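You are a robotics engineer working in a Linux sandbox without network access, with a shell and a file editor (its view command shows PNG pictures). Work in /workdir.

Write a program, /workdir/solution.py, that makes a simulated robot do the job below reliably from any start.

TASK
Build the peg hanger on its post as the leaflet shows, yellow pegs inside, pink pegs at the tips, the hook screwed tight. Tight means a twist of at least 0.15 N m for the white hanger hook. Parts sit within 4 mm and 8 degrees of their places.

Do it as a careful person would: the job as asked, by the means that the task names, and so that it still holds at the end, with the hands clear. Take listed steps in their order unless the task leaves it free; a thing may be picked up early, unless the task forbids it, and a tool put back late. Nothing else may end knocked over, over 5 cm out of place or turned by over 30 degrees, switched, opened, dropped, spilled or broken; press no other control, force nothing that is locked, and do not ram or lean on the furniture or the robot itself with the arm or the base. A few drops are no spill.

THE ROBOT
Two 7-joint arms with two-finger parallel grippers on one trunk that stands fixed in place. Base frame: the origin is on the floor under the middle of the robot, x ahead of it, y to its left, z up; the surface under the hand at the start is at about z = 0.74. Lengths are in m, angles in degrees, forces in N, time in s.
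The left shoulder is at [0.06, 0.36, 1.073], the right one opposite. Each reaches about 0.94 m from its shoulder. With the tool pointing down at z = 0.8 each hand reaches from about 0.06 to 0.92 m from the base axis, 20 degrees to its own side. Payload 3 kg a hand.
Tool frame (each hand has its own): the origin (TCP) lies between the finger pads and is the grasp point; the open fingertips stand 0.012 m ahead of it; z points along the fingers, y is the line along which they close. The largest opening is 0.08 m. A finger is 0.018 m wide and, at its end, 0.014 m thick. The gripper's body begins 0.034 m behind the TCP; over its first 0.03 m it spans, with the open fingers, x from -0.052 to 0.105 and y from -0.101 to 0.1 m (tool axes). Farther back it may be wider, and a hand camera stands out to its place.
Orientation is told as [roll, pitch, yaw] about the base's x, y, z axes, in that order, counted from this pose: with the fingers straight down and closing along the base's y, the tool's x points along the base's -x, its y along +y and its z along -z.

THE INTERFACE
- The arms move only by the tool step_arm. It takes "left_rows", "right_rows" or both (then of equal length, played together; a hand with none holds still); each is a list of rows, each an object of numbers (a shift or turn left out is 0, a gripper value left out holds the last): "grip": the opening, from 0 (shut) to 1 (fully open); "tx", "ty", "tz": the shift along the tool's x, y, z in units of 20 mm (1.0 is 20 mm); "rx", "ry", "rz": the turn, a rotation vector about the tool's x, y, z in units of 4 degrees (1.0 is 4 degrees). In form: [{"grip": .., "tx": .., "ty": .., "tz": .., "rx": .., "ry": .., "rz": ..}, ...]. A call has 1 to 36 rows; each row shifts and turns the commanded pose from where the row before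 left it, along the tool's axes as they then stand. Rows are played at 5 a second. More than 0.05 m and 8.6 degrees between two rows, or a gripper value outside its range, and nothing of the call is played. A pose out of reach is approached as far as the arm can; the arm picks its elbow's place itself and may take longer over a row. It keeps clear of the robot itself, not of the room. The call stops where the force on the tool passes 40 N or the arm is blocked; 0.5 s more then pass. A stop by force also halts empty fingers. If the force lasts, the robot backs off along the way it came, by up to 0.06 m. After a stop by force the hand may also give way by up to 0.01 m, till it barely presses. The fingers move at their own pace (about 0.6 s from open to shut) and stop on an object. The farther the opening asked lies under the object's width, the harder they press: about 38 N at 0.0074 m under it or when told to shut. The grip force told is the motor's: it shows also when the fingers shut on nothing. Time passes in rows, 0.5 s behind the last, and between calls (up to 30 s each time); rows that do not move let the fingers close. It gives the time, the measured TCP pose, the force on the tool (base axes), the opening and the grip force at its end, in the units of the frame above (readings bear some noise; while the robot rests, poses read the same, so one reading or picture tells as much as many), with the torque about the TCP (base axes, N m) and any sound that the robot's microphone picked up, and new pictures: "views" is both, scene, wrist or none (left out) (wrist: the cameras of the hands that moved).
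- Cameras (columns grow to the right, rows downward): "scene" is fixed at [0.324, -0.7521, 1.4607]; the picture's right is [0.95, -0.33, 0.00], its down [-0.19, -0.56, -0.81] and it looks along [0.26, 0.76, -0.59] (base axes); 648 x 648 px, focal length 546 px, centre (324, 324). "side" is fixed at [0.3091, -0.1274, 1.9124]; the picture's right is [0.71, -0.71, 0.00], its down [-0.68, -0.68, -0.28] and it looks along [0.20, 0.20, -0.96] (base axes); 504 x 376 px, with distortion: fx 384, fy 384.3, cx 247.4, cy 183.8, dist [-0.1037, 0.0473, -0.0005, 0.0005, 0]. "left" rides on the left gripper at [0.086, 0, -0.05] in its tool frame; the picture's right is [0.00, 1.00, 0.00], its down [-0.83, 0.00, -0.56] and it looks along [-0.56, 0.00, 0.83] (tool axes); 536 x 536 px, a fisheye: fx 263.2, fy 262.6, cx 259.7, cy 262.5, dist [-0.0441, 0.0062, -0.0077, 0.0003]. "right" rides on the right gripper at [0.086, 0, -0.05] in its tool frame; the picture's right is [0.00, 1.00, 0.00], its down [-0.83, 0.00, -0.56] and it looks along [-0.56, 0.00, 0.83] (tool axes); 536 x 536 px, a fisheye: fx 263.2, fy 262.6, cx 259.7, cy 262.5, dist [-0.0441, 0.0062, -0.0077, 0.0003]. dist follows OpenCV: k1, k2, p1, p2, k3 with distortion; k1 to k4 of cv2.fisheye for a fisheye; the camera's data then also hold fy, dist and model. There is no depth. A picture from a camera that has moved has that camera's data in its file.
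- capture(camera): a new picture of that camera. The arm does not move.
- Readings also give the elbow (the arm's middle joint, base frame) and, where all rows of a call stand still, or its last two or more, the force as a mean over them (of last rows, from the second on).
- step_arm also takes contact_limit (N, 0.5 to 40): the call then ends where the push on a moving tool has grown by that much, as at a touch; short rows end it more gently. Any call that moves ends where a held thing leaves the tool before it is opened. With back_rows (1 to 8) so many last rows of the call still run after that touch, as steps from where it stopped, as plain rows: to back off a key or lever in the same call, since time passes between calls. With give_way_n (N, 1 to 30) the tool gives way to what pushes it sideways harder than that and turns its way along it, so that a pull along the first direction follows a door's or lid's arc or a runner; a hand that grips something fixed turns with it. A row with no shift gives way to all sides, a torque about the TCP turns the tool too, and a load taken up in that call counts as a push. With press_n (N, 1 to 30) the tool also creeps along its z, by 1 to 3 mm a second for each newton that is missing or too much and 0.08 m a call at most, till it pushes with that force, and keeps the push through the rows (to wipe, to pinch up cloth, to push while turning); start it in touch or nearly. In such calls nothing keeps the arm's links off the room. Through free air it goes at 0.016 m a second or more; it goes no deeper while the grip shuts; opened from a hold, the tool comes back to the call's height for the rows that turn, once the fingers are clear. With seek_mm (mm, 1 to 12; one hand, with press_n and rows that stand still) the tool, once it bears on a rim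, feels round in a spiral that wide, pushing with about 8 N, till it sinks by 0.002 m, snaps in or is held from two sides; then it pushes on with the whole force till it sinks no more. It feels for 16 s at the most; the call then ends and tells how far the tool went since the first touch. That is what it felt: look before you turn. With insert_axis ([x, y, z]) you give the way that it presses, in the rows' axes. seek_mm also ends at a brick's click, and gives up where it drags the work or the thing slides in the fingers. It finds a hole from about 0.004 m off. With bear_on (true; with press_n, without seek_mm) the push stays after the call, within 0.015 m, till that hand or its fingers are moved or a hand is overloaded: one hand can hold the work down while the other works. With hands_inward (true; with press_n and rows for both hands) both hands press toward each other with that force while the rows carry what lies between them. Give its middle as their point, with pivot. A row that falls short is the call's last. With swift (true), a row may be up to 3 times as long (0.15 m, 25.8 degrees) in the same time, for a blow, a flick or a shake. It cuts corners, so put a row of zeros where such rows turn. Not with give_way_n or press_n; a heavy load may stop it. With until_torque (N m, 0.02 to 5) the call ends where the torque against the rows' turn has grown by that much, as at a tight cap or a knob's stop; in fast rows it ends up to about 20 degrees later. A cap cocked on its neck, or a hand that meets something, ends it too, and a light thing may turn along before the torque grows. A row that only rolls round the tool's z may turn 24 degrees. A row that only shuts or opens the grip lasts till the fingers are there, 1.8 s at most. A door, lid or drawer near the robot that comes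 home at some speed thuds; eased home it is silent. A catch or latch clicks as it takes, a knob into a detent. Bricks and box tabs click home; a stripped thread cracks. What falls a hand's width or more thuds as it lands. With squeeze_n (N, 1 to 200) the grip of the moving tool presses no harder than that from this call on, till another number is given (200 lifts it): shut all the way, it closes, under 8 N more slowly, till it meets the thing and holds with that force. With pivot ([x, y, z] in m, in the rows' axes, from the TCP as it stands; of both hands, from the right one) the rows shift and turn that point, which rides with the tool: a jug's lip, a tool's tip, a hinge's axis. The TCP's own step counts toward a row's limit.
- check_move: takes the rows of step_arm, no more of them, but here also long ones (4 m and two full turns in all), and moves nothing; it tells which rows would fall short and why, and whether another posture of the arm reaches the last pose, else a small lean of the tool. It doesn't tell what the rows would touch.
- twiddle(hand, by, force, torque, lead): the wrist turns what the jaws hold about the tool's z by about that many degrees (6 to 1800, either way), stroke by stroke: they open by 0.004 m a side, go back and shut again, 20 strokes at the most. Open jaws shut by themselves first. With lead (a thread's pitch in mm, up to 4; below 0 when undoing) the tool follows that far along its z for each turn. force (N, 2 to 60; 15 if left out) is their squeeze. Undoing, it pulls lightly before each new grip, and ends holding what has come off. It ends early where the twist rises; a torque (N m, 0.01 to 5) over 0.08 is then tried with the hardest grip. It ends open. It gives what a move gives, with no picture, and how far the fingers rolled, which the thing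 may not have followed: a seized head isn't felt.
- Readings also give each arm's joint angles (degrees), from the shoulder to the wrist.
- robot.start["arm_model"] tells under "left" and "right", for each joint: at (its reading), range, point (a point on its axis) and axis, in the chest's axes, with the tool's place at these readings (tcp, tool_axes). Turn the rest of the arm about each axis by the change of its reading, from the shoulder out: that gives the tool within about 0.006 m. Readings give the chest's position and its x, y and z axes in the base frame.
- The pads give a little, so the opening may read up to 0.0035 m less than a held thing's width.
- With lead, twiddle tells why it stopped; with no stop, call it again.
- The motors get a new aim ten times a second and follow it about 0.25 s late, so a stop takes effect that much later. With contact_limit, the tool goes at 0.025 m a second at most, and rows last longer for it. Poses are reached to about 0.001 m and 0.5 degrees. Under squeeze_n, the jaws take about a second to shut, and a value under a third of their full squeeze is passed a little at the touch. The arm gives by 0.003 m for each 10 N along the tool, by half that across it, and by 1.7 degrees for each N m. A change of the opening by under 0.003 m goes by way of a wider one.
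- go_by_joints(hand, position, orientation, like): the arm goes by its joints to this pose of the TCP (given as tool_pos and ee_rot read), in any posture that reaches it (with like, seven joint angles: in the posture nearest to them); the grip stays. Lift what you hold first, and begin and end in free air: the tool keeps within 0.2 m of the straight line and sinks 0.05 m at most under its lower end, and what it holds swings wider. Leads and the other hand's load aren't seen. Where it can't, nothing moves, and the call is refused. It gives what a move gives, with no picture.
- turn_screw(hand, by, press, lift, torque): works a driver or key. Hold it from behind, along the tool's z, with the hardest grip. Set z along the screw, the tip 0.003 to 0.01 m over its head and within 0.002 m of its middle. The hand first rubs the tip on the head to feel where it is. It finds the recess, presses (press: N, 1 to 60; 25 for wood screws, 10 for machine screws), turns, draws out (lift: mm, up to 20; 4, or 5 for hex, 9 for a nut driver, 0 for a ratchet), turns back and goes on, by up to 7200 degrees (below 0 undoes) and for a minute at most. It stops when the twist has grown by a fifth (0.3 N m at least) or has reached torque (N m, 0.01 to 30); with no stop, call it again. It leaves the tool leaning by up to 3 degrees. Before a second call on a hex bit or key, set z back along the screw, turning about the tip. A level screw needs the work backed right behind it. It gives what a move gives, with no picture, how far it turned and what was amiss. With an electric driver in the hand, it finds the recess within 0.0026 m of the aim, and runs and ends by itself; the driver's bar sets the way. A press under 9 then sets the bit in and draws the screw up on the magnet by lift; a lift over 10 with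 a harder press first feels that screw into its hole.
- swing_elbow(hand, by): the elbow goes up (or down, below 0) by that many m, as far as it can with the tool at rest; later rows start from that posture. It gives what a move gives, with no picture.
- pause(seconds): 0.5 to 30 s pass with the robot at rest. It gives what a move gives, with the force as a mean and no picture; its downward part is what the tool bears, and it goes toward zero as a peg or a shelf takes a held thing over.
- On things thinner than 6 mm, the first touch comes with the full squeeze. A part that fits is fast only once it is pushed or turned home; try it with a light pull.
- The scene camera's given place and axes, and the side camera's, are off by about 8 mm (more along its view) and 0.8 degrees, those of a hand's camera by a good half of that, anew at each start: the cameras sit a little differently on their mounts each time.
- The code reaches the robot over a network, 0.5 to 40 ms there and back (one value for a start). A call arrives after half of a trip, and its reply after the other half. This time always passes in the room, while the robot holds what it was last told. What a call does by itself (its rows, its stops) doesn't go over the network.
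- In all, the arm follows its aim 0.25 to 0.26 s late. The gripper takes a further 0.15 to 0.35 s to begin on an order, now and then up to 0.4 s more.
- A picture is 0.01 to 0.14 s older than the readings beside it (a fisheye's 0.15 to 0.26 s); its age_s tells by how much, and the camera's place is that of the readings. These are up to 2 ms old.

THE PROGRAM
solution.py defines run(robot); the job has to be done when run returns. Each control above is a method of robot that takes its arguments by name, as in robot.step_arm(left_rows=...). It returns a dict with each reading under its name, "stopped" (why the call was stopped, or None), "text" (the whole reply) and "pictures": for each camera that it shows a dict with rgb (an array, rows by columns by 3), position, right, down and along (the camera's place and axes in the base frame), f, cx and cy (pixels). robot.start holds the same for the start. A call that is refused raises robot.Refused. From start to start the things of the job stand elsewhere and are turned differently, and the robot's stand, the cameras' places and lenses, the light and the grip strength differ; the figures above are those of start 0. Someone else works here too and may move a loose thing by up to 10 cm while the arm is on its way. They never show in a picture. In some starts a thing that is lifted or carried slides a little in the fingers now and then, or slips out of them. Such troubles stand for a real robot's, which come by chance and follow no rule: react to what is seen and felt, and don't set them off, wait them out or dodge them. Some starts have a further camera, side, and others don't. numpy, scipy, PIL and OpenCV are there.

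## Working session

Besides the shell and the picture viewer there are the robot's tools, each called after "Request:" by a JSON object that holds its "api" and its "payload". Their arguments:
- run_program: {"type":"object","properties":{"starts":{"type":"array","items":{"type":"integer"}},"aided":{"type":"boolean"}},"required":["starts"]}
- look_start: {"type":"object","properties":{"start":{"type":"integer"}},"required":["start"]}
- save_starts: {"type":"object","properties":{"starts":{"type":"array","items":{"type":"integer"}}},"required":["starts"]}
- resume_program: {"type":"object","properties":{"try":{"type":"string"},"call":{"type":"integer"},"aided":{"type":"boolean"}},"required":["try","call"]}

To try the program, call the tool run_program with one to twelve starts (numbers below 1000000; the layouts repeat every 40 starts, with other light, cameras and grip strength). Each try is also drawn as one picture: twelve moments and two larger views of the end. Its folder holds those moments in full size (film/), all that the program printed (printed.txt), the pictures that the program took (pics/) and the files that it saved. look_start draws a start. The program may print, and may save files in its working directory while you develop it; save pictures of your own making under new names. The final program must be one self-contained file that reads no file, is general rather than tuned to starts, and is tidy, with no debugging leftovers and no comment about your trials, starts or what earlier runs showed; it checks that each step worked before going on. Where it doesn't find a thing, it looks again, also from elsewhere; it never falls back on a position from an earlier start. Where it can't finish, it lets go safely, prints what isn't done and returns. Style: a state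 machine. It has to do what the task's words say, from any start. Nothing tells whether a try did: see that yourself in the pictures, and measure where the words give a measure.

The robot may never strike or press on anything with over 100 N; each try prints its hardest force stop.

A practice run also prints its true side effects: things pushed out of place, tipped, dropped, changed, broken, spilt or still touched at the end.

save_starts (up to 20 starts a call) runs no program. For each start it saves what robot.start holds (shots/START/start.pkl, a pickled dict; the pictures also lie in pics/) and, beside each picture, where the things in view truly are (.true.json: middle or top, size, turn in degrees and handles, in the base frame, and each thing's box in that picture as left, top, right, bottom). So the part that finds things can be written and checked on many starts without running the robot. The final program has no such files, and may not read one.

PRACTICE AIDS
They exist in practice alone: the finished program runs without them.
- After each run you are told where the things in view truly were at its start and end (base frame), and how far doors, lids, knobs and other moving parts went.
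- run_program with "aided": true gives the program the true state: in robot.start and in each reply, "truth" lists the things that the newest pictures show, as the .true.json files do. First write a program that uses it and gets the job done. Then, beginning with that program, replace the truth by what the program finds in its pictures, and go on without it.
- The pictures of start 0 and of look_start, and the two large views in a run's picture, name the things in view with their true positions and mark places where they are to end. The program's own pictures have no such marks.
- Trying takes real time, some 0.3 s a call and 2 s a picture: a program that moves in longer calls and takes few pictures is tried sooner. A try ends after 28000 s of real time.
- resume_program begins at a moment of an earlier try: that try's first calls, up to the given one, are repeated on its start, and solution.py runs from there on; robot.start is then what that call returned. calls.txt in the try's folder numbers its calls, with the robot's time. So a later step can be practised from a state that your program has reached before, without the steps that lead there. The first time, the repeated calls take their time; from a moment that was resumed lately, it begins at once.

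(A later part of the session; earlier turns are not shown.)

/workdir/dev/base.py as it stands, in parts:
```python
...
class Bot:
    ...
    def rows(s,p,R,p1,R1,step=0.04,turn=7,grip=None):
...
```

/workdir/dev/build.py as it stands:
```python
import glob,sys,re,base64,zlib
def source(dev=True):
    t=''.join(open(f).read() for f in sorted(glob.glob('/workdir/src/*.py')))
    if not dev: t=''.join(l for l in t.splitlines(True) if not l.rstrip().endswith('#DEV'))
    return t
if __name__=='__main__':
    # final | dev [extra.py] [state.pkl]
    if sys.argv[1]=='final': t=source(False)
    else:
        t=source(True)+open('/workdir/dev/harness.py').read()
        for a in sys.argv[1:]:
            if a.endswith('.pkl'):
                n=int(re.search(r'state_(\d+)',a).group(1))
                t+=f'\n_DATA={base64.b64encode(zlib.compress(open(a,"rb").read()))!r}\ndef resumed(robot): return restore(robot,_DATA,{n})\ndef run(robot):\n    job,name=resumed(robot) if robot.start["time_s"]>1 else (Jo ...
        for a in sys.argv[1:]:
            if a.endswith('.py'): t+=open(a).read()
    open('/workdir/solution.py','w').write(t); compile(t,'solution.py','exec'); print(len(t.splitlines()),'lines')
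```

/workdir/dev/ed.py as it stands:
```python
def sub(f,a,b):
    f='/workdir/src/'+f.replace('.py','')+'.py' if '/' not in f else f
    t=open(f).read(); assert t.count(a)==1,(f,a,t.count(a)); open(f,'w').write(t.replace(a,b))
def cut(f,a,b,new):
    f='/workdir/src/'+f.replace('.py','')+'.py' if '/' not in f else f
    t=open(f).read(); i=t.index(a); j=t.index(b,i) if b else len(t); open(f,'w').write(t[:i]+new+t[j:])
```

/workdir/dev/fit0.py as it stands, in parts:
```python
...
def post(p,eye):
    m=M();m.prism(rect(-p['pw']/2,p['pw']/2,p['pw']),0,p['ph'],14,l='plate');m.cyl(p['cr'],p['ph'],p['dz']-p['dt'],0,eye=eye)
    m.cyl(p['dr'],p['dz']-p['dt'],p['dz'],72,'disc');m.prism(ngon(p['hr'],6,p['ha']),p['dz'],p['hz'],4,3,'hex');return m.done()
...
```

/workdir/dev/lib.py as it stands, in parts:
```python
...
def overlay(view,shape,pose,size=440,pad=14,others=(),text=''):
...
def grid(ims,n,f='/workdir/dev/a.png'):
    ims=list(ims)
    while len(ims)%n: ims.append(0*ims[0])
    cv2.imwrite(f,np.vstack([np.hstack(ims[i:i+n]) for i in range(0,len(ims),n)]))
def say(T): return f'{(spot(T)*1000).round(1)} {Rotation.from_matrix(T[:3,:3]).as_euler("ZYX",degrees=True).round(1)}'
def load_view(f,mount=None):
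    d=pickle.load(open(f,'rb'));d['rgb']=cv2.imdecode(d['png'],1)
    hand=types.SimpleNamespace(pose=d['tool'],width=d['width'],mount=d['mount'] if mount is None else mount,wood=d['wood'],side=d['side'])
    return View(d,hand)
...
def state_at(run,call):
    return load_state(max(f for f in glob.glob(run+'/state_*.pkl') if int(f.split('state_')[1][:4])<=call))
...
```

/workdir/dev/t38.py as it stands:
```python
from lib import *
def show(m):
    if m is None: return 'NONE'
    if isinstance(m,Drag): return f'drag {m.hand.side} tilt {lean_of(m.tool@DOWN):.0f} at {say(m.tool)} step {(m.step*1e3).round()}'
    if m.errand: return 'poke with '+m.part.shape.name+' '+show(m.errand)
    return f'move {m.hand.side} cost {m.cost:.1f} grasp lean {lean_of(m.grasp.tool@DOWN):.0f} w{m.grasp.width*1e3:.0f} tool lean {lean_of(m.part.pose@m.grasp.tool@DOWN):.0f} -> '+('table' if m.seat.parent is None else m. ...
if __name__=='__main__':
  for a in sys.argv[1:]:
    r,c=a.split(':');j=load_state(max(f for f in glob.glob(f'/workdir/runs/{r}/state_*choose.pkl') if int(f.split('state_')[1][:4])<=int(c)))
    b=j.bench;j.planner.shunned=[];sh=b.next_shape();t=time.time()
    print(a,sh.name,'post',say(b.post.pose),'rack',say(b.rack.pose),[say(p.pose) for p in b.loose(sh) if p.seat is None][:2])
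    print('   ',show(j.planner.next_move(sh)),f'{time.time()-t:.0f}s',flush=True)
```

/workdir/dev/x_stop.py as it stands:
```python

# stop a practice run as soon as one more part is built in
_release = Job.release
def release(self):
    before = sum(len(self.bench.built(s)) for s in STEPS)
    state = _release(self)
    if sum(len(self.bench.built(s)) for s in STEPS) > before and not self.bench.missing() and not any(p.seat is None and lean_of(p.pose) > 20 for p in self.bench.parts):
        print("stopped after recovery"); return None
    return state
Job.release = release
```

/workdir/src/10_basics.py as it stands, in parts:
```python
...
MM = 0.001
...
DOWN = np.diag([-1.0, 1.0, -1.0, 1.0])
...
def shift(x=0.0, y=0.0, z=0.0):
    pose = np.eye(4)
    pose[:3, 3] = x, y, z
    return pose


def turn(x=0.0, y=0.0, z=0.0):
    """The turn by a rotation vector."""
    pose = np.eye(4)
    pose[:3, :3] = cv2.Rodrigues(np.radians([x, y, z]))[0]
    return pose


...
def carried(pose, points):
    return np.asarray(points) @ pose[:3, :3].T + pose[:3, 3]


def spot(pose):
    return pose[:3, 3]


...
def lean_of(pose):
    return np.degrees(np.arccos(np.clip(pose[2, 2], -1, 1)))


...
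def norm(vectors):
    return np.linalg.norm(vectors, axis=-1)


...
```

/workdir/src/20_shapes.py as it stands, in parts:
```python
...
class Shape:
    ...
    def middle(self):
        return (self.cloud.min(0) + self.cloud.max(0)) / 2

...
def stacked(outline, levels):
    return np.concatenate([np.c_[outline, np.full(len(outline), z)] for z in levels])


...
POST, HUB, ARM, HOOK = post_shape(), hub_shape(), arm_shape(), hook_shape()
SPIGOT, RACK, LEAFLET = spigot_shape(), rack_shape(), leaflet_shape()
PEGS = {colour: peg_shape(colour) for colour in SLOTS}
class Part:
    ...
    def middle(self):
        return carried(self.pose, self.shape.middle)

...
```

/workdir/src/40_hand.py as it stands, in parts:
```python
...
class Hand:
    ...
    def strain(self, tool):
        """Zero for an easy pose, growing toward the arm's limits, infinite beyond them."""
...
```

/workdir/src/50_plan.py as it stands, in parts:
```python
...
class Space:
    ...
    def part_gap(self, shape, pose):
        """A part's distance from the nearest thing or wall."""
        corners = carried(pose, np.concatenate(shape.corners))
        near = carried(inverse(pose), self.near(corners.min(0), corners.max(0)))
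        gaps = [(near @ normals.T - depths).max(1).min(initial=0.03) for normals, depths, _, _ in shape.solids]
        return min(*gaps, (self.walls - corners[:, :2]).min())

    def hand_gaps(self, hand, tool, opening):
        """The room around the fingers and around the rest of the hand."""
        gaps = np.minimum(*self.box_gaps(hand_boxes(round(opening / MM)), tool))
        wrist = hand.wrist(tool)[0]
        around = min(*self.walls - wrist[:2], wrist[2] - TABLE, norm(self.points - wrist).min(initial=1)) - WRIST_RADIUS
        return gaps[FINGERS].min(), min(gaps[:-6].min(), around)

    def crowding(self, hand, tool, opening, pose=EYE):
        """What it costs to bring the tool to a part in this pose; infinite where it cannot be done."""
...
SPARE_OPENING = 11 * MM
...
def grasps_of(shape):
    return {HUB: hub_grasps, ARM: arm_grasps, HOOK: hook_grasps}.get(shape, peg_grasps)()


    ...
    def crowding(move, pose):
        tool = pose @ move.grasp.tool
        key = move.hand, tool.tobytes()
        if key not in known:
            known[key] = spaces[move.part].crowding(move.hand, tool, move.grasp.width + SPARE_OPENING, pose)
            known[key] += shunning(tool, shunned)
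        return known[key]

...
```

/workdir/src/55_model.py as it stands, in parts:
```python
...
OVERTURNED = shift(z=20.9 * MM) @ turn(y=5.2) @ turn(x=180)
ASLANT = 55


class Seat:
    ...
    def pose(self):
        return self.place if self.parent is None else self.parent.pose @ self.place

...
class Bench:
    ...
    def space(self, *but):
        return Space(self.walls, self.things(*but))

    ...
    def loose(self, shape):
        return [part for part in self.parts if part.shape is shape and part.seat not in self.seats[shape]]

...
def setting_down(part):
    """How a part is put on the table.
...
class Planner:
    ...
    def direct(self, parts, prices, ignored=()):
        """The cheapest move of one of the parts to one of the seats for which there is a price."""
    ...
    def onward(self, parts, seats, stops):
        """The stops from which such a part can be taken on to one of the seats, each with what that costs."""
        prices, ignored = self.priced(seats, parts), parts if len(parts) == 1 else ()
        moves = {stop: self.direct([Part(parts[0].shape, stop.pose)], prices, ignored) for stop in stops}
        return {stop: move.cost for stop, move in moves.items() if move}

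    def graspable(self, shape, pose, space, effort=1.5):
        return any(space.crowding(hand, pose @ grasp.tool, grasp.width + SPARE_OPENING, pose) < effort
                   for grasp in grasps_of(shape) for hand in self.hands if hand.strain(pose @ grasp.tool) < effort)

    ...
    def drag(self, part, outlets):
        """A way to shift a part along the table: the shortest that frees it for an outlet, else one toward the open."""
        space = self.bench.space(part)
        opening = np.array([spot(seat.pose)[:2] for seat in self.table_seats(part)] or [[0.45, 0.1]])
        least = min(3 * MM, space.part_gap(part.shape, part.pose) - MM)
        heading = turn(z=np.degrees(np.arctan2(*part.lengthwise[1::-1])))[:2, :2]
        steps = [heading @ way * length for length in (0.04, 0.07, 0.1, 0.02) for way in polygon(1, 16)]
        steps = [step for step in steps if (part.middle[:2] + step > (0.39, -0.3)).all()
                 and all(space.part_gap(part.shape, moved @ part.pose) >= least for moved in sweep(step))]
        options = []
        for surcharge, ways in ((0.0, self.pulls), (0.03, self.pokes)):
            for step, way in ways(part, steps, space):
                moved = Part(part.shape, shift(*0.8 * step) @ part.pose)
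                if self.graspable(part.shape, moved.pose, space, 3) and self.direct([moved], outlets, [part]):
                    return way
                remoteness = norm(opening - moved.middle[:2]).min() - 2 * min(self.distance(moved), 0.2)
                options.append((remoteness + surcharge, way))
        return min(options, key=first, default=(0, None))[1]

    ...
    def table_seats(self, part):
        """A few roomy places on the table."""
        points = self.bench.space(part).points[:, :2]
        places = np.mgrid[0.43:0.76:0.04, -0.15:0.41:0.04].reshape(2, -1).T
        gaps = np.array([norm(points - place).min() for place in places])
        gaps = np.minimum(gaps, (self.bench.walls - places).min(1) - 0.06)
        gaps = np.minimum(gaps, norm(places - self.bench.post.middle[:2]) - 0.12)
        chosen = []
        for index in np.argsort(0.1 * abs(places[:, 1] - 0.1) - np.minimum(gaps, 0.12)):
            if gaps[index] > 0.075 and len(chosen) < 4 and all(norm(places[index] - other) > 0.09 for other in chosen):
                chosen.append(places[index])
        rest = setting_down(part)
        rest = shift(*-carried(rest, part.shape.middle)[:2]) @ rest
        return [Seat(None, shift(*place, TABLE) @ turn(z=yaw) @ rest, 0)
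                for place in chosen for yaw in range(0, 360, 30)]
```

```bash
cd /workdir; grep -vE "STATE|read seat" runs/027_start49/log.txt | cut -c1-260 | head -40; ls runs/027_start49/view*; sed -n 1,140p src/20_shapes.py
```

```text
[ 115.4 c67 v3]   around hub 2 [(0.31, '[678.9   6.7 790.9] [ 87.8  -0.4 160.8]'), (0.06, '[652.8 150.6 818.1] [56.   9.  88.7]'), (0.48, '[680.   12.  787.7] [ -9.4 -21.5 166.9]'), (0.48, '[680.   12.  787.7] [ -9.3 -21.5 166.9]'), (0.48, '[680.   12.  787.7]
[ 115.4 c67 v3]   found hub [680.1  12.  787.7] [104.4  21.5 166.9] 0.48
[ 115.4 c67 v3] drag left [680.1  12.  787.7] [104.4  21.5 166.9] tool [687.    4.5 799.7] [-154.1   -1.2 -180. ] [-0.08 -0.06]
[ 150.7 c70 v4]   refit hub [679.6  11.9 787.9] [105.7  21.5 166.9] moved [0.5 1.3] match 0.69
[ 153.4 c71 v4]   STOPPED stopped in row 9 (left hand): the force on the tool changed by as much as was asked; the commanded pose now lies on the row's line, as far along as the tool got
[ 155.4 c73 v4]   STOPPED stopped in row 2 (left hand): the force on the tool changed by as much as was asked; the commanded pose now lies on the row's line, as far along as the tool got
[ 156.4 c74 v4] SETBACK drag the fingers touched something beside the hub
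[ 156.4 c74 v4] drag left [679.6  11.9 787.9] [105.7  21.5 166.9] tool [687.6   1.5 799.9] [ 18.5   1.  180. ] [-0.096 -0.027]
[ 190.7 c75 v4] swing left 4 1.11 0.3
[ 197.1 c81 v5]   refit hub [680.1  11.7 787.8] [105.2  21.5 166.9] moved [0.5 0.5] match 0.57
[ 199.8 c82 v5]   STOPPED stopped in row 9 (left hand): the force on the tool changed by as much as was asked; the commanded pose now lies on the row's line, as far along as the tool got
[ 200.8 c83 v5] SETBACK drag the fingers touched something beside the hub
[ 201.9 c84 v5] drag right [680.1  11.7 787.8] [105.2  21.5 166.9] tool [688.7   7.  799.9] [-91.9   3.5 180. ] [-0.079 -0.061]
[ 242.3 c88 v6]   refit hub [680.   11.4 787.7] [104.4  21.5 166.9] moved [0.4 0.8] match 0.59
[ 245.0 c89 v6]   STOPPED stopped in row 9 (right hand): the force on the tool changed by as much as was asked; the commanded pose now lies on the row's line, as far along as the tool got
[ 246.0 c90 v6] SETBACK drag the fingers touched something beside the hub
[ 246.0 c90 v6] drag left [680.   11.4 787.7] [104.4  21.5 166.9] tool [686.2   7.4 796.3] [ 88.4  -0.6 180. ] [-0.08 -0.06]
[ 280.1 c91 v6]   SHORT 5.8 0.5 ["right joints allow a turn about the tool's z of: [190.0, -260.0]"]
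[ 285.1 c94 v7]   refit hub [680.   11.9 787.8] [103.7  21.5 166.9] moved [0.5 0.7] match 0.75
[ 287.6 c95 v7]   STOPPED stopped in row 9 (left hand): the force on the tool changed by as much as was asked; the commanded pose now lies on the row's line, as far along as the tool got
[ 288.6 c96 v7] SETBACK drag the fingers touched something beside the hub
[ 288.6 c96 v7] drag left [680.   11.9 787.8] [103.7  21.5 166.9] tool [ 6.893e+02 -1.000e-01  7.998e+02] [119.    1.2 180. ] [-0.081 -0.059]
[ 321.2 c99 v8]   refit hub [680.   11.7 787.8] [105.1  21.5 166.9] moved [0.1 1.4] match 0.79
[ 323.9 c100 v8]   STOPPED stopped in row 9 (left hand): the force on the tool changed by as much as was asked; the commanded pose now lies on the row's line, as far along as the tool got
[ 325.9 c102 v8]   STOPPED stopped in row 2 (left hand): the force on the tool changed by as much as was asked; the commanded pose now lies on the row's line, as far along as the tool got
[ 326.9 c103 v8] SETBACK drag the fingers touched something beside the hub
[ 328.0 c104 v8] drag left [680.   11.7 787.8] [105.1  21.5 166.9] tool [688.3   9.3 796.5] [ 45.4  -1.7 180. ] [-0.079 -0.061]
[ 361.5 c107 v9]   refit hub [679.9  12.  787.9] [104.4  21.5 166.9] moved [0.3 0.7] match 0.59
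[ 364.1 c108 v9]   STOPPED stopped in row 9 (left hand): the force on the tool changed by as much as was asked; the commanded pose now lies on the row's line, as far along as the tool got
[ 366.0 c110 v9]   STOPPED stopped in row 2 (left hand): the force on the tool changed by as much as was asked; the commanded pose now lies on the row's line, as far along as the tool got
[ 367.0 c111 v9] SETBACK drag the fingers touched something beside the hub
[ 371.7 c112 v9]   SHORT 4.3 0.6 ["left joints allow a turn about the tool's z of: [270.0, -180.0]"]
runs/027_start49/view_001.pkl
runs/027_start49/view_002.pkl
runs/027_start49/view_003.pkl
runs/027_start49/view_004.pkl
runs/027_start49/view_005.pkl
runs/027_start49/view_006.pkl
runs/027_start49/view_007.pkl
runs/027_start49/view_008.pkl
runs/027_start49/view_009.pkl


# ---------------------------------------------------------------- shapes

class Shape:
    """A thing as convex solids, with the edges that a camera can see of it."""

    def __init__(self, name, colour, period=360, spacing=3.0):
        self.name, self.colour, self.period, self.spacing = name, colour, period, spacing
        self.edges = np.zeros((0, 7))
        self.cloud = np.zeros((0, 3))
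        self.solids, self.corners = [], []

    def line(self, start, end, radius=0.0):
        """Samples of a straight edge or, with a radius, of the axis of a rod."""
        start, end = np.array(start, float), np.array(end, float)
        length = norm(end - start)
        count = int(np.clip(length / self.spacing, 1, 20))
        margin = min(1.5, length / 4)
        along = margin + (np.arange(count) + 0.5) / count * (length - 2 * margin)
        way = unit(end - start)
        self.samples(start + along[:, None] * way, np.tile(way, (count, 1)), radius)

    def samples(self, points, ways, radius=0.0):
        rows = np.c_[points * MM, ways, np.full(len(points), radius * MM)]
        self.edges = np.r_[self.edges, rows]

    def rim(self, outline, z):
        for start, end in zip(outline, np.roll(outline, 1, 0)):
            self.line([*start, z], [*end, z])

    def solid(self, outline, bottom, top, at=EYE):
        """An upright prism over a counterclockwise outline."""
        sides = np.roll(outline, -1, 0) - outline
        flat = unit(np.c_[sides[:, 1], -sides[:, 0], np.zeros(len(sides))])
        normals = np.r_[flat, [[0, 0, 1], [0, 0, -1]]] @ at[:3, :3].T
        depths = np.r_[(flat[:, :2] * outline).sum(1), top, -bottom] * MM + normals @ spot(at)
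        corners = carried(at, stacked(outline, [bottom, top]) * MM)
        self.corners.append(corners)
        self.solids.append((normals, depths, corners.mean(0), norm(corners - corners.mean(0)).max()))
        ring = np.concatenate([np.linspace(start, start + side, int(norm(side) // 7) + 1, False)
                               for start, side in zip(outline, sides)])
        middle = outline.mean(0)
        scales = np.linspace(0, 1, int(norm(outline - middle).min() // 9) + 1, False)[1:]
        lid = [middle[None]] + [middle + (ring[::round(1.6 / scale)] - middle) * scale for scale in scales]
        levels = np.linspace(bottom, top, int((top - bottom) // 12) + 2)
        points = np.r_[stacked(ring, levels), stacked(np.concatenate(lid), [top])]
        self.cloud = np.r_[self.cloud, carried(at, points * MM)]

    def prism(self, outline, bottom, top):
        self.rim(outline, bottom)
        self.rim(outline, top)
        for corner in outline:
            self.line([*corner, bottom], [*corner, top])
        self.solid(outline, bottom, top)

    def cylinder(self, radius, bottom, top):
        circle = polygon(radius, int(12 + 1.2 * radius))
        ways = unit(np.c_[-circle[:, 1], circle[:, 0], np.zeros(len(circle))])
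        for z in (bottom, top):
            self.samples(stacked(circle, [z]), ways)
        if top - bottom > 6:
            self.line([0, 0, bottom], [0, 0, top], radius)
        self.solid(polygon(radius, 32 if radius > 20 else 12), bottom, top)

    def wire(self, path, radius):
        """A round wire along a path of (x, z) points."""
        for (x0, z0), (x1, z1) in zip(path, path[1:]):
            self.line([x0, 0, z0], [x1, 0, z1], radius)
            at = shift(x0 * MM, 0, z0 * MM) @ turn(y=np.degrees(np.arctan2(x1 - x0, z1 - z0)))
            self.solid(polygon(0.9 * radius, 6), 0, np.hypot(x1 - x0, z1 - z0), at)

    def outline(self, eye):
        """Edge points and their directions, as seen from an eye in the shape's frame."""
        points, ways, radii = self.edges[:, :3], self.edges[:, 3:6], self.edges[:, 6:]
        rods = radii[:, 0] > 0
        across = np.cross(ways[rods], eye - points[rods])
        sine = np.minimum(radii[rods] / norm(across)[:, None], 0.9)
        side = radii[rods] * np.sqrt(1 - sine ** 2) * unit(across)
        front = points[rods] + radii[rods] * sine * np.cross(unit(across), ways[rods])
        return (np.r_[points[~rods], front + side, front - side],
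                np.r_[ways[~rods], ways[rods], ways[rods]])

    def hides(self, points, eye, skin=0.0):
        """Which points the solids, grown by a skin, hide from the eye."""
        hidden = np.zeros(len(points), bool)
        rays = eye - points
        ways = unit(rays)
        for normals, depths, middle, size in self.solids:
            sight = eye - middle
            near = np.flatnonzero(sight @ sight - (ways @ sight) ** 2 < (size + 2 * MM) ** 2)
            if len(near):
                rate = rays[near] @ normals.T + 1e-15
                where = (depths + skin - points[near] @ normals.T) / rate
                enters, leaves = np.where(rate > 0, 0, where).max(1), np.where(rate > 0, where, 1).min(1)
                hidden[near] |= np.maximum(enters, 0) < np.minimum(leaves, 1)
        return hidden

    def centre(self):
        """The centre of mass."""
        volumes = [ConvexHull(corners).volume for corners in self.corners]
        return np.average([corners.mean(0) for corners in self.corners], 0, volumes)

    def rests(self):
        """Distinct poses in which the shape rests steadily on the plane z = 0, the lowest first."""
        planes = ConvexHull(np.concatenate(self.corners)).equations
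        heights, rests = -planes @ [*self.centre, 1], []
        for height, plane in sorted(zip(heights, planes), key=first):
            steady = (planes @ [*self.centre + height * plane[:3], 1]).max() < 1e-5
            if steady and height < 0.045 and all(rest[2, :3] @ plane[:3] > -0.93 for rest in rests):
                rests.append(shift(z=-plane[3]) @ swing(plane[:3], [0, 0, -1]))
        return rests

    @property
    def middle(self):
        return (self.cloud.min(0) + self.cloud.max(0)) / 2

    @property
    def foot(self):
        """The point of the shape's axis that enters a seat first."""
        return np.array([0, 0, self.cloud[:, 2].min()])

    def bottom(self, pose):
        return carried(pose, self.cloud)[:, 2].min()

    def boxes(self):
        """The solids' bounding boxes, as lowest and highest corners."""
        return np.array([[corners.min(0), corners.max(0)] for corners in self.corners])


def polygon(radius, count):
    angles = np.arange(count) * 2 * np.pi / count
    return radius * np.c_[np.cos(angles), np.sin(angles)]


def oblong(length, width, x=0.0, y=0.0):
    return np.array([[-1, -1], [1, -1], [1, 1], [-1, 1]]) * [length / 2, width / 2] + [x, y]
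```

```bash
cd /workdir/dev; export OMP_NUM_THREADS=1 OPENBLAS_NUM_THREADS=1; cat > t54.py <<'E'
from lib import *
j=state_at('/workdir/runs/027_start49',67);b=j.bench
hub=b.loose(HUB)[0];print(say(b.post.pose),say(hub.pose))
vs=[load_view(f'/workdir/runs/027_start49/view_00{k}.pkl') for k in (1,2,4)]
grid([overlay(v,HUB,hub.pose,440,50) for v in vs],3)
sp=b.space(hub)
for g in grasps_of(HUB):
    tool=hub.pose@g.tool
    if lean_of(tool@DOWN)>80: continue
    print(say(g.tool),'lean',round(lean_of(tool@DOWN)),[(round(h.strain(tool),1),np.round(np.array(sp.hand_gaps(h,tool,g.width+SPARE_OPENING))*1e3),round(sp.crowding(h,tool,g.width+SPARE_OPENING,hub.pose),1)) for h in j.hands])
E
python t54.py; sed -n 140,275p ../src/20_shapes.py | grep -n -A32 "def hub_shape"
```

```text
[660.2 149.6 740. ] [-180.   -0.   -0.] [680.1  12.  787.7] [104.4  21.5 166.9]
[-22.   38.1  32. ] [120. -90.   0.] lean 69 [(inf, array([ 16., -61.]), inf), (inf, array([ 16., -57.]), inf)]
[-44.   0.  32.] [180. -90.   0.] lean 69 [(inf, array([ 16., -57.]), inf), (0.0, array([ 16., -57.]), inf)]
[22.  38.1 32. ] [ 60. -76.   0.] lean 77 [(inf, array([ -4., -80.]), inf), (inf, array([ -4., -80.]), inf)]
[-22.   38.1  32. ] [120. -76.   0.] lean 55 [(inf, array([ 15., -35.]), inf), (inf, array([ 15., -35.]), inf)]
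[-44.   0.  32.] [180. -76.   0.] lean 55 [(inf, array([ 15., -35.]), inf), (0.0, array([ 15., -35.]), inf)]
[-22.  -38.1  32. ] [-120.  -76.    0.] lean 77 [(inf, array([ -4., -80.]), inf), (inf, array([ -4., -80.]), inf)]
[-22.   38.1  32. ] [-60.  90.   0.] lean 69 [(inf, array([ 16., -61.]), inf), (inf, array([ 16., -35.]), inf)]
[-44.   0.  32.] [-0. 90.  0.] lean 69 [(inf, array([16., -5.]), inf), (0.0, array([ 16., -21.]), inf)]
[22.  38.1 32. ] [-120.   76.    0.] lean 77 [(inf, array([ -4., -39.]), inf), (inf, array([ -4., -39.]), inf)]
[-22.   38.1  32. ] [-60.  76.   0.] lean 55 [(inf, array([15., -9.]), inf), (inf, array([15., -7.]), inf)]
[-44.   0.  32.] [-0. 76.  0.] lean 55 [(inf, array([15.,  0.]), inf), (0.0, array([15.,  0.]), inf)]
[-22.  -38.1  32. ] [60. 76.  0.] lean 77 [(0.0, array([ -4., -39.]), inf), (inf, array([ -4., -39.]), inf)]
23:def hub_shape():
24-    shape = Shape("hub", "white", 60)
25-    shape.cylinder(46, 0, 14)
26-    shape.cylinder(50, 14, 18)
27-    shape.cylinder(10, 18, 34)
28-    shape.cylinder(5.7, 34, 50)
29-    shape.rim(polygon(9.75, 6)[:, ::-1], 0)
30-    for angle in range(0, 360, 60):
31-        shape.prism(oblong(14, 6, 36) @ turn(z=angle)[:2, :2].T, 18, 34.6)
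32-        shape.rim(oblong(11, 3, 36) @ turn(z=angle)[:2, :2].T, 36)
33-    return shape
34-
35-
36-def arm_shape():
37-    """The origin is under the socket; x runs to the tip."""
38-    shape = Shape("arm", "blue", spacing=2.0)
39-    shape.prism(oblong(21, 16, 0.1), 0, 20)
40-    shape.prism(oblong(111.4, 16, 66.3), 0, 9.8)
41-    for z in (0, 20):
42-        shape.rim(oblong(14.5, 6.5), z)
43-    for x, z in itertools.product(SLOTS.values(), (0, 9.8)):
44-        shape.rim(oblong(14.8, 9.7, x), z)
45-    return shape
46-
47-
48-def hook_shape():
49-    shape = Shape("hook", "white")
50-    shape.cylinder(45, 0, 4.4)
51-    shape.cylinder(15, 4.4, 24.3)
52-    arc = np.radians(np.linspace(-15, 235, 21))
53-    shape.wire(np.c_[20.7 * np.cos(arc), RING + 20.7 * np.sin(arc)], 4.35)
54-    shape.wire([[0, 24.3], [0, 38]], 4.35)
55-    return shape<sys>:0: UserWarning: Gimbal lock detected. Setting third angle to zero since it is not possible to uniquely determine all angles.
```

View /workdir/dev/a.png

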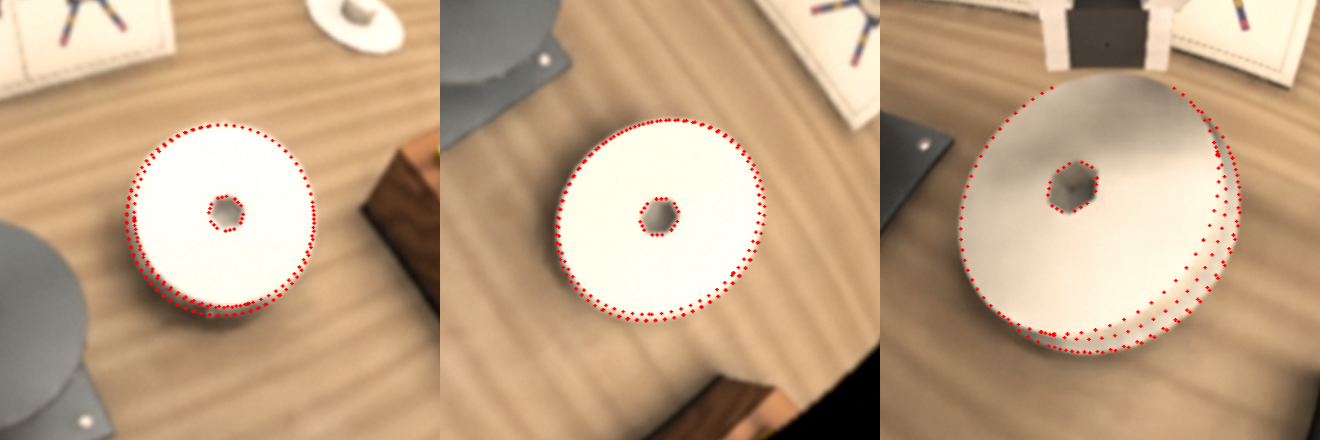

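```bash
cd /workdir; export OMP_NUM_THREADS=1 OPENBLAS_NUM_THREADS=1; cd dev; python -c "
from lib import *
print([(s.name,len(s.cloud)) for s in (POST,HUB,ARM,HOOK,RACK,LEAFLET,*PEGS.values())])"
cat > /tmp/e2.py <<'E'
from ed import *
sub('20_shapes','stacked(np.concatenate(lid), [top])]','stacked(np.concatenate(lid), [top] if bottom else [bottom, top])]')
E
PYTHONPATH=/workdir/dev python /tmp/e2.py; python -c "
from lib import *
print([(s.name,len(s.cloud)) for s in (POST,HUB,ARM,HOOK,RACK,LEAFLET,*PEGS.values())])"; python t38.py 027_start49:67; cat ../src/40_hand.py | sed -n 150,327p
```

```text
[('post', 692), ('hub', 744), ('arm', 197), ('hook', 567), ('rack', 1093), ('leaflet', 3953), ('yellow peg', 87), ('pink peg', 87)]
[('post', 823), ('hub', 851), ('arm', 276), ('hook', 667), ('rack', 1500), ('leaflet', 5341), ('yellow peg', 87), ('pink peg', 87)]
027_start49:67 hub post [660.2 149.6 740. ] [-180.   -0.   -0.] rack [ 584.7 -181.8  740. ] [3.2 0.  0. ] ['[680.1  12.  787.7] [104.4  21.5 166.9]']
    drag left tilt 1 at [687.    4.5 812.4] [-154.1   -1.2 -180. ] step [-80. -60.] 76s

    def line(self, start, end, stride=0.04, twist=7.5):
        """The poses along the straight way from one pose to another."""
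        states = self.attitude(start), self.attitude(end)
        change = states[1] - states[0]
        count = int(max(norm(change[:3]) / stride, np.hypot(norm(change[3:6]), change[6]) / twist) + 0.999)
        return [shift(*state[:3]) @ turn(*state[3:6]) @ turn(z=state[6]) @ DOWN
                for state in np.linspace(*states, max(count, 1) + 1)[1:]]

    def play(self, poses, opening=None, **options):
        """Goes through the poses; returns why it was stopped, if it was."""
        for done in range(0, len(poses), 36):
            rows = []
            for pose in poses[done:done + 36]:
                step = inverse(self.aim) @ pose
                rows.append(dict(zip(ROW_KEYS, np.r_[spot(step) / 0.02, rotation_of(step) / 4].round(5).tolist())))
                self.aim = pose
            if opening is not None:
                rows[0]["grip"] = float(opening / FULL_OPENING)
            stopped = self.rig.call("step_arm", **{self.side + "_rows": rows}, **options)
            distance, angle = apart(self.aim, self.pose)
            if not stopped and (distance > 4 * MM or angle > 1.5): log("  SHORT", round(distance / MM, 1), round(angle, 1), [l[:150] for l in self.rig.readings["text"].split("\n") if not l.startswith(("left_", "right_", "chest", "time"))])  #DEV
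            if stopped or distance > 4 * MM or angle > 1.5:
                self.aim = self.pose
            self.check_load()
            if stopped:
                return stopped
        return None

    def unload(self):
        """Notes that the load stays where it is now; returns it."""
        part, self.load = self.load, None
        part.pose = self.pose @ self.hold
        return part

    def check_load(self):
        if self.load is not None and self.width < 3 * MM:
            raise Dropped(f"the {self.load.shape.name} slipped out")

    def fly(self, poses, opening=None):
        """Goes through poses in free air."""
        stopped = self.play(poses, opening)
        if stopped or apart(self.pose, poses[-1])[0] > 0.012:
            raise Setback(f"the {self.side} hand did not arrive ({stopped})")

    def go(self, goal, opening=None, stride=0.04):
        self.fly(self.line(self.aim, goal, stride), opening)

    def travel(self, space, goal, opening=None):
        """Goes to a goal by a free way, and stops to set the elbow where it would drift too far."""
        width = opening or self.width
        corners = [self.aim, *space.route(self, goal, width)]
        poses = [pose for start, end in zip(corners, corners[1:]) for pose in self.line(start, end)]

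        def unease(joints, count):
            way = [self.aim, *poses, raised(goal, -0.04)][:count + 2]
            return max(self.linkage.unease(posture, space.walls[1]) for posture in self.linkage.postures(joints, way))

        def roomy(pose):
            return space.travel_gap(self, pose, width) > 0.02

        while poses:
            joints, count = self.reading("joint angles"), len(poses)
            if unease(joints, count) > 1:
                count = next((n for n in range(6 if roomy(self.aim) else 1, count) if roomy(poses[n - 1])), count)
                if roomy(self.aim) and unease(joints, count + 2) > 1:
                    self.swing_elbow(lambda posture: unease(posture, count + 4))
                ahead = self.linkage.postures(self.reading("joint angles"), poses[:count])
                limit = max(space.walls[1] - ELBOW_ROOM, self.linkage.elbow(joints)[1] + 5 * MM)
                count = next((n for n, posture in enumerate(ahead) if self.linkage.elbow(posture)[1] > limit), count)
                if not count:
                    raise Setback("the elbow would come too near the wall")
            self.fly(poses[:count], opening)
            del poses[:count]

    def swing_elbow(self, unease):
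        joints = self.reading("joint angles")
        swings = [self.linkage.swings(joints, way) for way in (1, -1)]
        options = [swing[:count] for swing in swings for count in range(1, len(swing) + 1)]
        best = min([[joints]] + options, key=lambda postures: unease(postures[-1]) + 0.02 * len(postures))
        log("swing", self.side, len(best), round(unease(joints), 2), round(unease(best[-1]), 2))  #DEV
        with contextlib.suppress(Setback):
            for posture in best[::-3][::-1]:
                self.rig.call("go_by_joints", hand=self.side, like=posture.tolist(),
                              position=self.reading("tool_pos").tolist(), orientation=self.reading("ee_rot").tolist())
        self.aim = self.pose

    def feel(self, goal, stride, limit):
        """Goes to a goal unless it touches something on the way; returns whether it did."""
        for _ in range(2):
            if not self.play(self.line(self.aim, goal, stride), contact_limit=limit):
                return False
            if norm(self.push()) > 0.8:
                break
        return True

    def push(self):
        """The steady force on the tool, beyond what it bore in free air."""
        self.rest()
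        return self.force - self.tare

    def corrected(self, target, point):
        """The aim that brings a point of the tool most of the way to where it is at the target."""
        miss = carried(target, point) - carried(self.pose, point)
        skew = rotation_of(target @ inverse(self.pose))
        pivot = shift(*carried(self.aim, point))
        return shift(*miss * [0.8, 0.8, 1]) @ pivot @ turn(*0.7 * skew) @ inverse(pivot) @ self.aim

    def settle(self, target, point=(0, 0, 0), tolerance=0.35 * MM):
        for _ in range(4):
            miss = carried(target, point) - carried(self.pose, point)
            if norm(miss * [1, 1, 0.3]) < tolerance and apart(target, self.pose)[1] < 0.6:
                break
            self.play(self.line(self.aim, self.corrected(target, point)))

    def slide(self, target, point, heights, limit):
        """Goes to each of these heights (mm) over a target, which gives way to a push from the side.

        Returns whether something stopped it.
        """
        for height in heights:
            miss, push = carried(self.pose, point) - carried(target, point), (self.force - self.tare) * [1, 1, 0]
            if norm(push) > 2:
                target = shift(*unit(push) * (unit(push) @ miss + 0.15 * MM * norm(push))) @ target
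            stride = MM if abs(miss[2] / MM - height) < 8.5 else 3 * MM
            touched = self.feel(self.corrected(raised(target, height * MM), point), stride, limit)
            log("    slide", round(height, 1), ((carried(self.pose, point) - carried(target, point)) / MM).round(1), (self.force - self.tare).round(1), touched)  #DEV
            if touched or abs(self.force[2] - self.tare[2]) > limit + 1:
                return True
        return False

    def ease_off(self, most):
        """Rises, by up to so many mm, until the load no longer presses on anything."""
        for _ in np.arange(0, most, 2):
            if self.push()[2] < 0.7:
                break
            self.go(raised(self.aim, 2 * MM))

    def draw_out(self, height):
        """Lifts the load, unless something comes up with it; returns whether it came free."""
        start, heights = self.pose, np.linspace(0, height / MM, int(height / 0.012) + 2)[1:]
        return not any(self.slide(start, (0, 0, 0), [height], 4) or self.push()[2] < -1.3 for height in heights)

    def roll(self, angle, stride, **options):
        """Turns about the tool's axis, clockwise as seen from behind; returns whether it was stopped."""
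        angles = np.linspace(0, angle, int(abs(angle) / stride + 0.999) + 1)[1:]
        return self.play([self.aim @ turn(z=angle) for angle in angles], **options) is not None

    def seek(self):
        """Feels round for the way in, then pushes home."""
        down = (self.aim[:3, :3].T @ [0, 0, -1]).tolist()
        self.rig.call("step_arm", **{self.side + "_rows": [{}] * 3}, press_n=3, seek_mm=3, insert_axis=down)
        self.aim = self.pose
        self.check_load()

    def rub(self, step):
        """Moves along the table while the fingertips press down."""
        down = (self.aim[:3, :3].T @ [0, 0, -1]).tolist()
        way = self.line(self.aim, shift(*step) @ self.aim, 4 * MM)
        self.play([self.aim] * 3 + way, press_n=4, insert_axis=down)
        self.aim = self.pose

    def grip(self, opening):
        self.rig.call("step_arm", **{self.side + "_rows": [{"grip": float(opening / FULL_OPENING)}]})

    def rest(self):
        self.rig.call("pause", seconds=0.5)
        self.check_load()

    def look(self):
        self.rest()
        if self.load is not None:
            self.load.pose = self.pose @ self.hold
        self.tare = self.force
        view = View(self.rig.robot.capture(camera=self.side)["pictures"][self.side], self)
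        if self.wood is None:
            self.wood = view.wood
        return view
```

```bash
cd /workdir/dev; export OMP_NUM_THREADS=1 OPENBLAS_NUM_THREADS=1; cat > /tmp/e2.py <<'E'
from ed import *
sub('20_shapes','stacked(np.concatenate(lid), [top] if bottom else [bottom, top])]','stacked(np.concatenate(lid), [bottom, top] if len(outline) > 12 else [top])]')
E
PYTHONPATH=/workdir/dev python /tmp/e2.py; cat > t55.py <<'E'
from lib import *
import warnings;warnings.simplefilter('ignore')
from t38 import show
j=state_at('/workdir/runs/027_start49',67);b=j.bench;pl=j.planner
hub=b.loose(HUB)[0];P=hub.pose
for d in ((0,0),(-80,-60),(-100,0),(0,-100),(60,-80),(-160,0)):
    hub.pose=shift(*np.array(d)*MM)@P
    sp=b.space(hub);out=[]
    for g in grasps_of(HUB):
        tool=hub.pose@g.tool
        if lean_of(tool@DOWN)>60: continue
        out.append(((tool[:3,2]).round(1),[(round(float(h.strain(tool)),1),np.round(np.array(sp.hand_gaps(h,tool,g.width+SPARE_OPENING))*1e3).tolist(),round(float(sp.crowding(h,tool,g.width+SPARE_OPENING,hub.pose)),1)) for h in j.hands]))
    print(d,round(sp.part_gap(HUB,hub.pose)*1e3));[print('   ',*o) for o in out[2:]]
    t=time.time();seats=b.seats[HUB];ts=pl.table_seats(hub);on=pl.onward([hub],seats,ts)
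    print('   ',len(ts),len(on),show(pl.direct([hub],on)),round(time.time()-t))
E
python t55.py; sed -n 60,150p ../src/40_hand.py
```

```text
(0, 0) 30
    [-0.8  0.1 -0.6] [(inf, [15.0, -9.0], inf), (inf, [15.0, -7.0], inf)]
    [-0.1  0.8 -0.6] [(inf, [15.0, 0.0], inf), (0.0, [15.0, 0.0], inf)]
    48 48 NONE 7
(-80, -60) 4
    [-0.8  0.1 -0.6] [(inf, [0.0, 0.0], inf), (inf, [0.0, 0.0], inf)]
    [-0.1  0.8 -0.6] [(inf, [0.0, 0.0], inf), (0.0, [0.0, 0.0], inf)]
    48 48 NONE 7
(-100, 0) 30
    [-0.8  0.1 -0.6] [(inf, [15.0, 0.0], inf), (inf, [15.0, 0.0], inf)]
    [-0.1  0.8 -0.6] [(inf, [15.0, 0.0], inf), (0.0, [15.0, 0.0], inf)]
    48 48 NONE 7
(0, -100) -7
    [-0.8  0.1 -0.6] [(inf, [15.0, -11.0], inf), (inf, [15.0, 0.0], inf)]
    [-0.1  0.8 -0.6] [(inf, [0.0, 0.0], inf), (0.0, [0.0, 0.0], inf)]
    48 48 NONE 8
(60, -80) 25
    [-0.8  0.1 -0.6] [(inf, [9.0, -63.0], inf), (inf, [9.0, -2.0], inf)]
    [-0.1  0.8 -0.6] [(inf, [15.0, 0.0], inf), (0.0, [15.0, 0.0], inf)]
    48 48 NONE 7
(-160, 0) 30
    [-0.8  0.1 -0.6] [(inf, [15.0, 0.0], inf), (2.0, [15.0, 0.0], inf)]
    [-0.1  0.8 -0.6] [(inf, [15.0, 0.0], inf), (0.0, [15.0, 0.0], inf)]
    48 48 NONE 7
            idle = np.linalg.svd(self.frames(joints)[2])[2][-1]
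            last = idle * np.sign(idle @ last)
            joints = self.follow(joints + 15 * last, tool)
            postures.append(joints)
        return postures

    def postures(self, joints, poses):
        return list(itertools.accumulate(poses, self.follow, initial=joints))[1:]

    def elbow(self, joints):
        return self.frames(joints)[1][3]

    def unease(self, joints, wall):
        """Over 1 where the elbow leans far or nears the wall, or where a joint nears its end."""
        shoulder, elbow, wrist = self.frames(joints)[1][[0, 3, 4]]
        side = unit(np.cross(wrist - shoulder, [0, 0, 1]))
        lean = abs(side @ (elbow - shoulder)) / (norm(np.cross(elbow - shoulder, unit(wrist - shoulder))) + 0.03)
        spare = np.delete(np.minimum(joints - self.ranges[:, 0], self.ranges[:, 1] - joints), 3).min()
        return max(lean / 0.45, abs(joints[[0, 2]]).max() / 95, (20 - spare) / 12, (elbow[1] - wall + 0.16) / 0.045)


class Hand:
    """One arm with its gripper and camera. The aim is the pose last asked of it."""

    def __init__(self, rig, side):
        self.rig, self.side = rig, side
        self.sign = 1 if side == "left" else -1
        start = rig.readings
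        self.linkage = Linkage(start["arm_model"][side], framed(start["chest position"], start["chest axes"]))
        self.shoulder = self.linkage.points[0]
        self.mount, self.wood, self.aim = MOUNT, None, self.pose
        self.load, self.hold, self.tare, self.active = None, None, np.zeros(3), True

    def reading(self, name):
        return np.array(self.rig.readings[f"{self.side}_{name}"])

    @property
    def pose(self):
        pose = shift(*self.reading("tool_pos"))
        pose[:3, :3] = Rotation.from_euler("xyz", self.reading("ee_rot"), degrees=True).as_matrix()
        return pose @ DOWN

    @property
    def width(self):
        return float(self.reading("gripper_width"))

    @property
    def force(self):
        """The force on the tool; a steady mean if the hand has just rested."""
        return self.reading("mean force" if f"{self.side}_mean force" in self.rig.readings else "wrist_force")

    def wrist(self, tool):
        """Where the wrist is for a tool pose, and the last joint's turn from mid-range."""
        axis = tool[:3, 2]
        knuckle = spot(tool) - 0.2104 * axis
        ray = knuckle - self.shoulder
        outward = unit(ray - (ray @ axis) * axis)
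        roll = np.degrees(np.arctan2(-outward @ tool[:3, 1], -outward @ tool[:3, 0]))
        return knuckle - 0.088 * outward, wrapped(roll + 45 * self.sign)

    def backbend(self, tool, wrist):
        """By how much the tool points higher than the forearm does with the elbow up."""
        ray = wrist - self.shoulder
        stretch, level = norm(ray), norm(ray[:2])
        slope = np.arctan2(-ray[2], level) + np.arccos((stretch ** 2 + 0.0476) / (0.786 * stretch)) + 0.21
        return np.degrees(np.arcsin(np.sin(slope) * tool[:2, 2] @ ray[:2] / level + np.cos(slope) * tool[2, 2]))

    def strain(self, tool):
        """Zero for an easy pose, growing toward the arm's limits, infinite beyond them."""
        wrist, roll = self.wrist(tool)
        stretch = norm(wrist - self.shoulder)
        if not REACH[0] < stretch < REACH[1] or abs(roll) > ROLL_LIMIT or lean_of(tool @ DOWN) > 78:
            return np.inf
        bend = self.backbend(tool, wrist)
        if bend > 20:
            return np.inf
        return sum(max(0.0, term) for term in ((stretch - REACH[1]) / 0.02 + 2, (abs(roll) - ROLL_LIMIT) / 20 + 1, bend / 10))

    def within_reach(self, tool):
        wrist, roll = self.wrist(tool)
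        return REACH[0] - 0.01 < norm(wrist - self.shoulder) < REACH[1] + 0.006 and abs(roll) < ROLL_LIMIT + 8

    def attitude(self, tool):
        """A pose as position, lean and a heading that is counted within the wrist's range."""
        hinge = np.cross([0, 0, -1], tool[:3, 2])
        lean = unit(hinge) * lean_of(tool @ DOWN)
        heading = yaw_of(turn(*-lean) @ tool @ DOWN)
        ray = spot(tool) - self.shoulder
        expected = np.degrees(np.arctan2(ray[1], ray[0])) + self.wrist(tool)[1] - 45 * self.sign
        return np.r_[spot(tool), lean, expected + wrapped(heading - expected)]
```

```bash
cd /workdir/dev; export OMP_NUM_THREADS=1 OPENBLAS_NUM_THREADS=1; cat > t56.py <<'E'
from lib import *
import warnings;warnings.simplefilter('ignore')
j=state_at('/workdir/runs/027_start49',67);b=j.bench;pl=j.planner
hub=b.loose(HUB)[0];P=hub.pose;sp=b.space(hub);m=hub.middle
for yaw in range(0,360,60):
    t=time.time();rows=[]
    for x in np.arange(0.83,0.42,-0.04):
        r=''
        for y in np.arange(0.4,-0.25,-0.04):
            pose=shift(x,y)@turn(z=yaw)@shift(*-m[:2])@P
            r+='#' if sp.part_gap(HUB,pose)<0 else 'o' if pl.graspable(HUB,pose,sp,3) else '.'
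        rows.append(r)
    print(yaw,round(time.time()-t,1));print('\n'.join(rows))
E
python t56.py | pr -3 -t -w 70
```

```text
0 3.1		       120 3.0		      240 3.1
#############..##      #############.###      #############..##
...............##      #..o.##..##...###      #############..##
...##...........o      ...ooo.......o...      o..#....o.......#
...##.###...#####      ..##o###....#####      ...#.###.....####
..#.#####...#####      .#.#####....#####      o.#######...#####
###.#####...#####      ########....#####      o#.######oo.#####
##.....o....#####      #.o##o......#####      ##o.#####oo.#####
#..##..o....#####      ..o#oo.....o#####      #..o#ooooooo#####
##o##..o....#####      .o##o....ooo#####      .oo##ooooooo#####
##o#ooooo...#####      #o##oo..oooo#####      ##o#oooooooo#####
####ooooo.......o      #o#o.oo.oooooooo.      ####ooooooooooo..
60 2.9		       180 2.8		      300 2.8
#############..##      #############.###      #############..##
...............##      ############...##      #############..##
..##.............      ...#oo..........#      .o..#...oo.......
...##.##....#####      ..##oo##....#####      ...######o...####
.#######....#####      ...#####....#####      o..######o..#####
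###o####....#####      .#######oo..#####      ###.#####o..#####
##o##o......#####      ##.###o#oo..#####      ##..#####o..#####
o.o#o.......#####      #.o#oooooo..#####      #..o#ooooo..#####
####o.......#####      ..o##ooooooo#####      ##.##ooooo..#####
####.o.....o#####      #.##oooooooo#####      ##.#oooooo..#####
#o#oo.ooooooo....      ###oooooooooooooo      ####ooooooooooooo
```

```bash
cd /workdir; export OMP_NUM_THREADS=1 OPENBLAS_NUM_THREADS=1; cat > /tmp/e2.py <<'E'
from ed import *
sub('55_model','''        opening = np.array([spot(seat.pose)[:2] for seat in self.table_seats(part)] or [[0.45, 0.1]])
''','''        poses = [shift(*place - part.middle[:2]) @ part.pose for place in PLACES]
        opening = [carried(pose, part.shape.middle)[:2] for pose in poses
                   if space.part_gap(part.shape, pose) > 0.015 and self.graspable(part.shape, pose, space)] or PLACES[:1]
''')
sub('55_model','''ASLANT = 55
''','''ASLANT = 55
PLACES = np.mgrid[0.43:0.76:0.04, -0.15:0.41:0.04].reshape(2, -1).T
''')
cut('55_model','''        places = np.mgrid[0.43:0.76:0.04, -0.15''','''        rest = setting_down(part)''','''        gaps = np.array([norm(points - place).min() for place in PLACES])
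        gaps = np.minimum(gaps, (self.bench.walls - PLACES).min(1) - 0.06)
        gaps = np.minimum(gaps, norm(PLACES - self.bench.post.middle[:2]) - 0.12)
        chosen = []
        for index in np.argsort(0.1 * abs(PLACES[:, 1] - 0.1) - np.minimum(gaps, 0.12)):
            if gaps[index] > 0.075 and len(chosen) < 4 and all(norm(PLACES[index] - other) > 0.09 for other in chosen):
                chosen.append(PLACES[index])
''')
E
PYTHONPATH=/workdir/dev python /tmp/e2.py; cd dev; python t38.py 027_start49:67; cd ..; python dev/build.py dev runs/025_start49/state_0057_recover.pkl dev/x_stop.py
```

```text
027_start49:67 hub post [660.2 149.6 740. ] [-180.   -0.   -0.] rack [ 584.7 -181.8  740. ] [3.2 0.  0. ] ['[680.1  12.  787.7] [104.4  21.5 166.9]']
    drag left tilt 1 at [687.    4.5 812.4] [-154.1   -1.2 -180. ] step [-80. -60.] 65s
2415 lines
```

Request:
{"api": "resume_program", "payload": {"try": "025_start49", "call": 57}}

```text
start 49: the program ran to its end; ended at 757 s after 213 calls; force stops 0; side effects: none; picture: runs/028_start49/film.png
truly, at the start (base frame, m): white hanger hub middle [0.686, -0.011, 0.765], turned -152.0 degrees; blue hanger arm middle [0.415, 0.408, 0.75], turned 168.0 degrees; yellow hanger peg middle [0.513, -0.135, 0.778], turned -87.0 degrees; pink hanger peg middle [0.516, -0.185, 0.778], turned -87.0 degrees; blue hanger arm middle [0.631, 0.482, 0.75], turned -153.0 degrees; yellow hanger peg middle [0.564, -0.233, 0.778], turned -87.0 degrees; pink hanger peg middle [0.559, -0.133, 0.778], turned -87.0 degrees; blue hanger arm middle [0.68, 0.261, 0.75], turned 24.0 degrees; yellow hanger peg middle [0.518, -0.235, 0.778], turned -87.0 degrees; pink hanger peg middle [0.562, -0.183, 0.778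], turned -87.0 degrees; blue hanger arm middle [0.614, 0.369, 0.75], turned -54.0 degrees; yellow hanger peg middle [0.607, -0.18, 0.778], turned -87.0 degrees; pink hanger peg middle [0.605, -0.13, 0.778], turned -87.0 degrees; blue hanger arm middle [0.483, 0.288, 0.75], turned 152.0 degrees; yellow hanger peg middle [0.61, -0.23, 0.778], turned -87.0 degrees; pink hanger peg middle [0.656, -0.228, 0.778], turned -87.0 degrees
truly, at the end (base frame, m): white hanger hub middle [0.66, 0.15, 0.843], turned 90.0 degrees; blue hanger arm middle [0.415, 0.408, 0.75], turned 168.0 degrees; yellow hanger peg middle [0.509, -0.138, 0.778], turned -86.0 degrees; pink hanger peg middle [0.512, -0.188, 0.778], turned -86.0 degrees; blue hanger arm middle [0.631, 0.482, 0.75], turned -153.0 degrees; yellow hanger peg middle [0.562, -0.234, 0.778], turned -86.0 degrees; pink hanger peg middle [0.555, -0.135, 0.778], turned -86.0 degrees; blue hanger arm middle [0.68, 0.261, 0.75], turned 24.0 degrees; yellow hanger peg middle [0.516, -0.237, 0.778], turned -86.0 degrees; pink hanger peg middle [0.558, -0.184, 0.778], turned -86.0 degrees; blue hanger arm middle [0.614, 0.369, 0.75], turned -54.0 degrees; yellow hanger peg middle [0.604, -0.181, 0.778], turned -86.0 degrees; pink hanger peg middle [0.599, -0.132, 0.778], turned -86.0 degrees; blue hanger arm middle [0.483, 0.288, 0.75], turned 152.0 degrees; yellow hanger peg middle [0.607, -0.231, 0.778], turned -86.0 degrees; pink hanger peg middle [0.653, -0.228, 0.778], turned -86.0 degrees
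stopped after recovery
```

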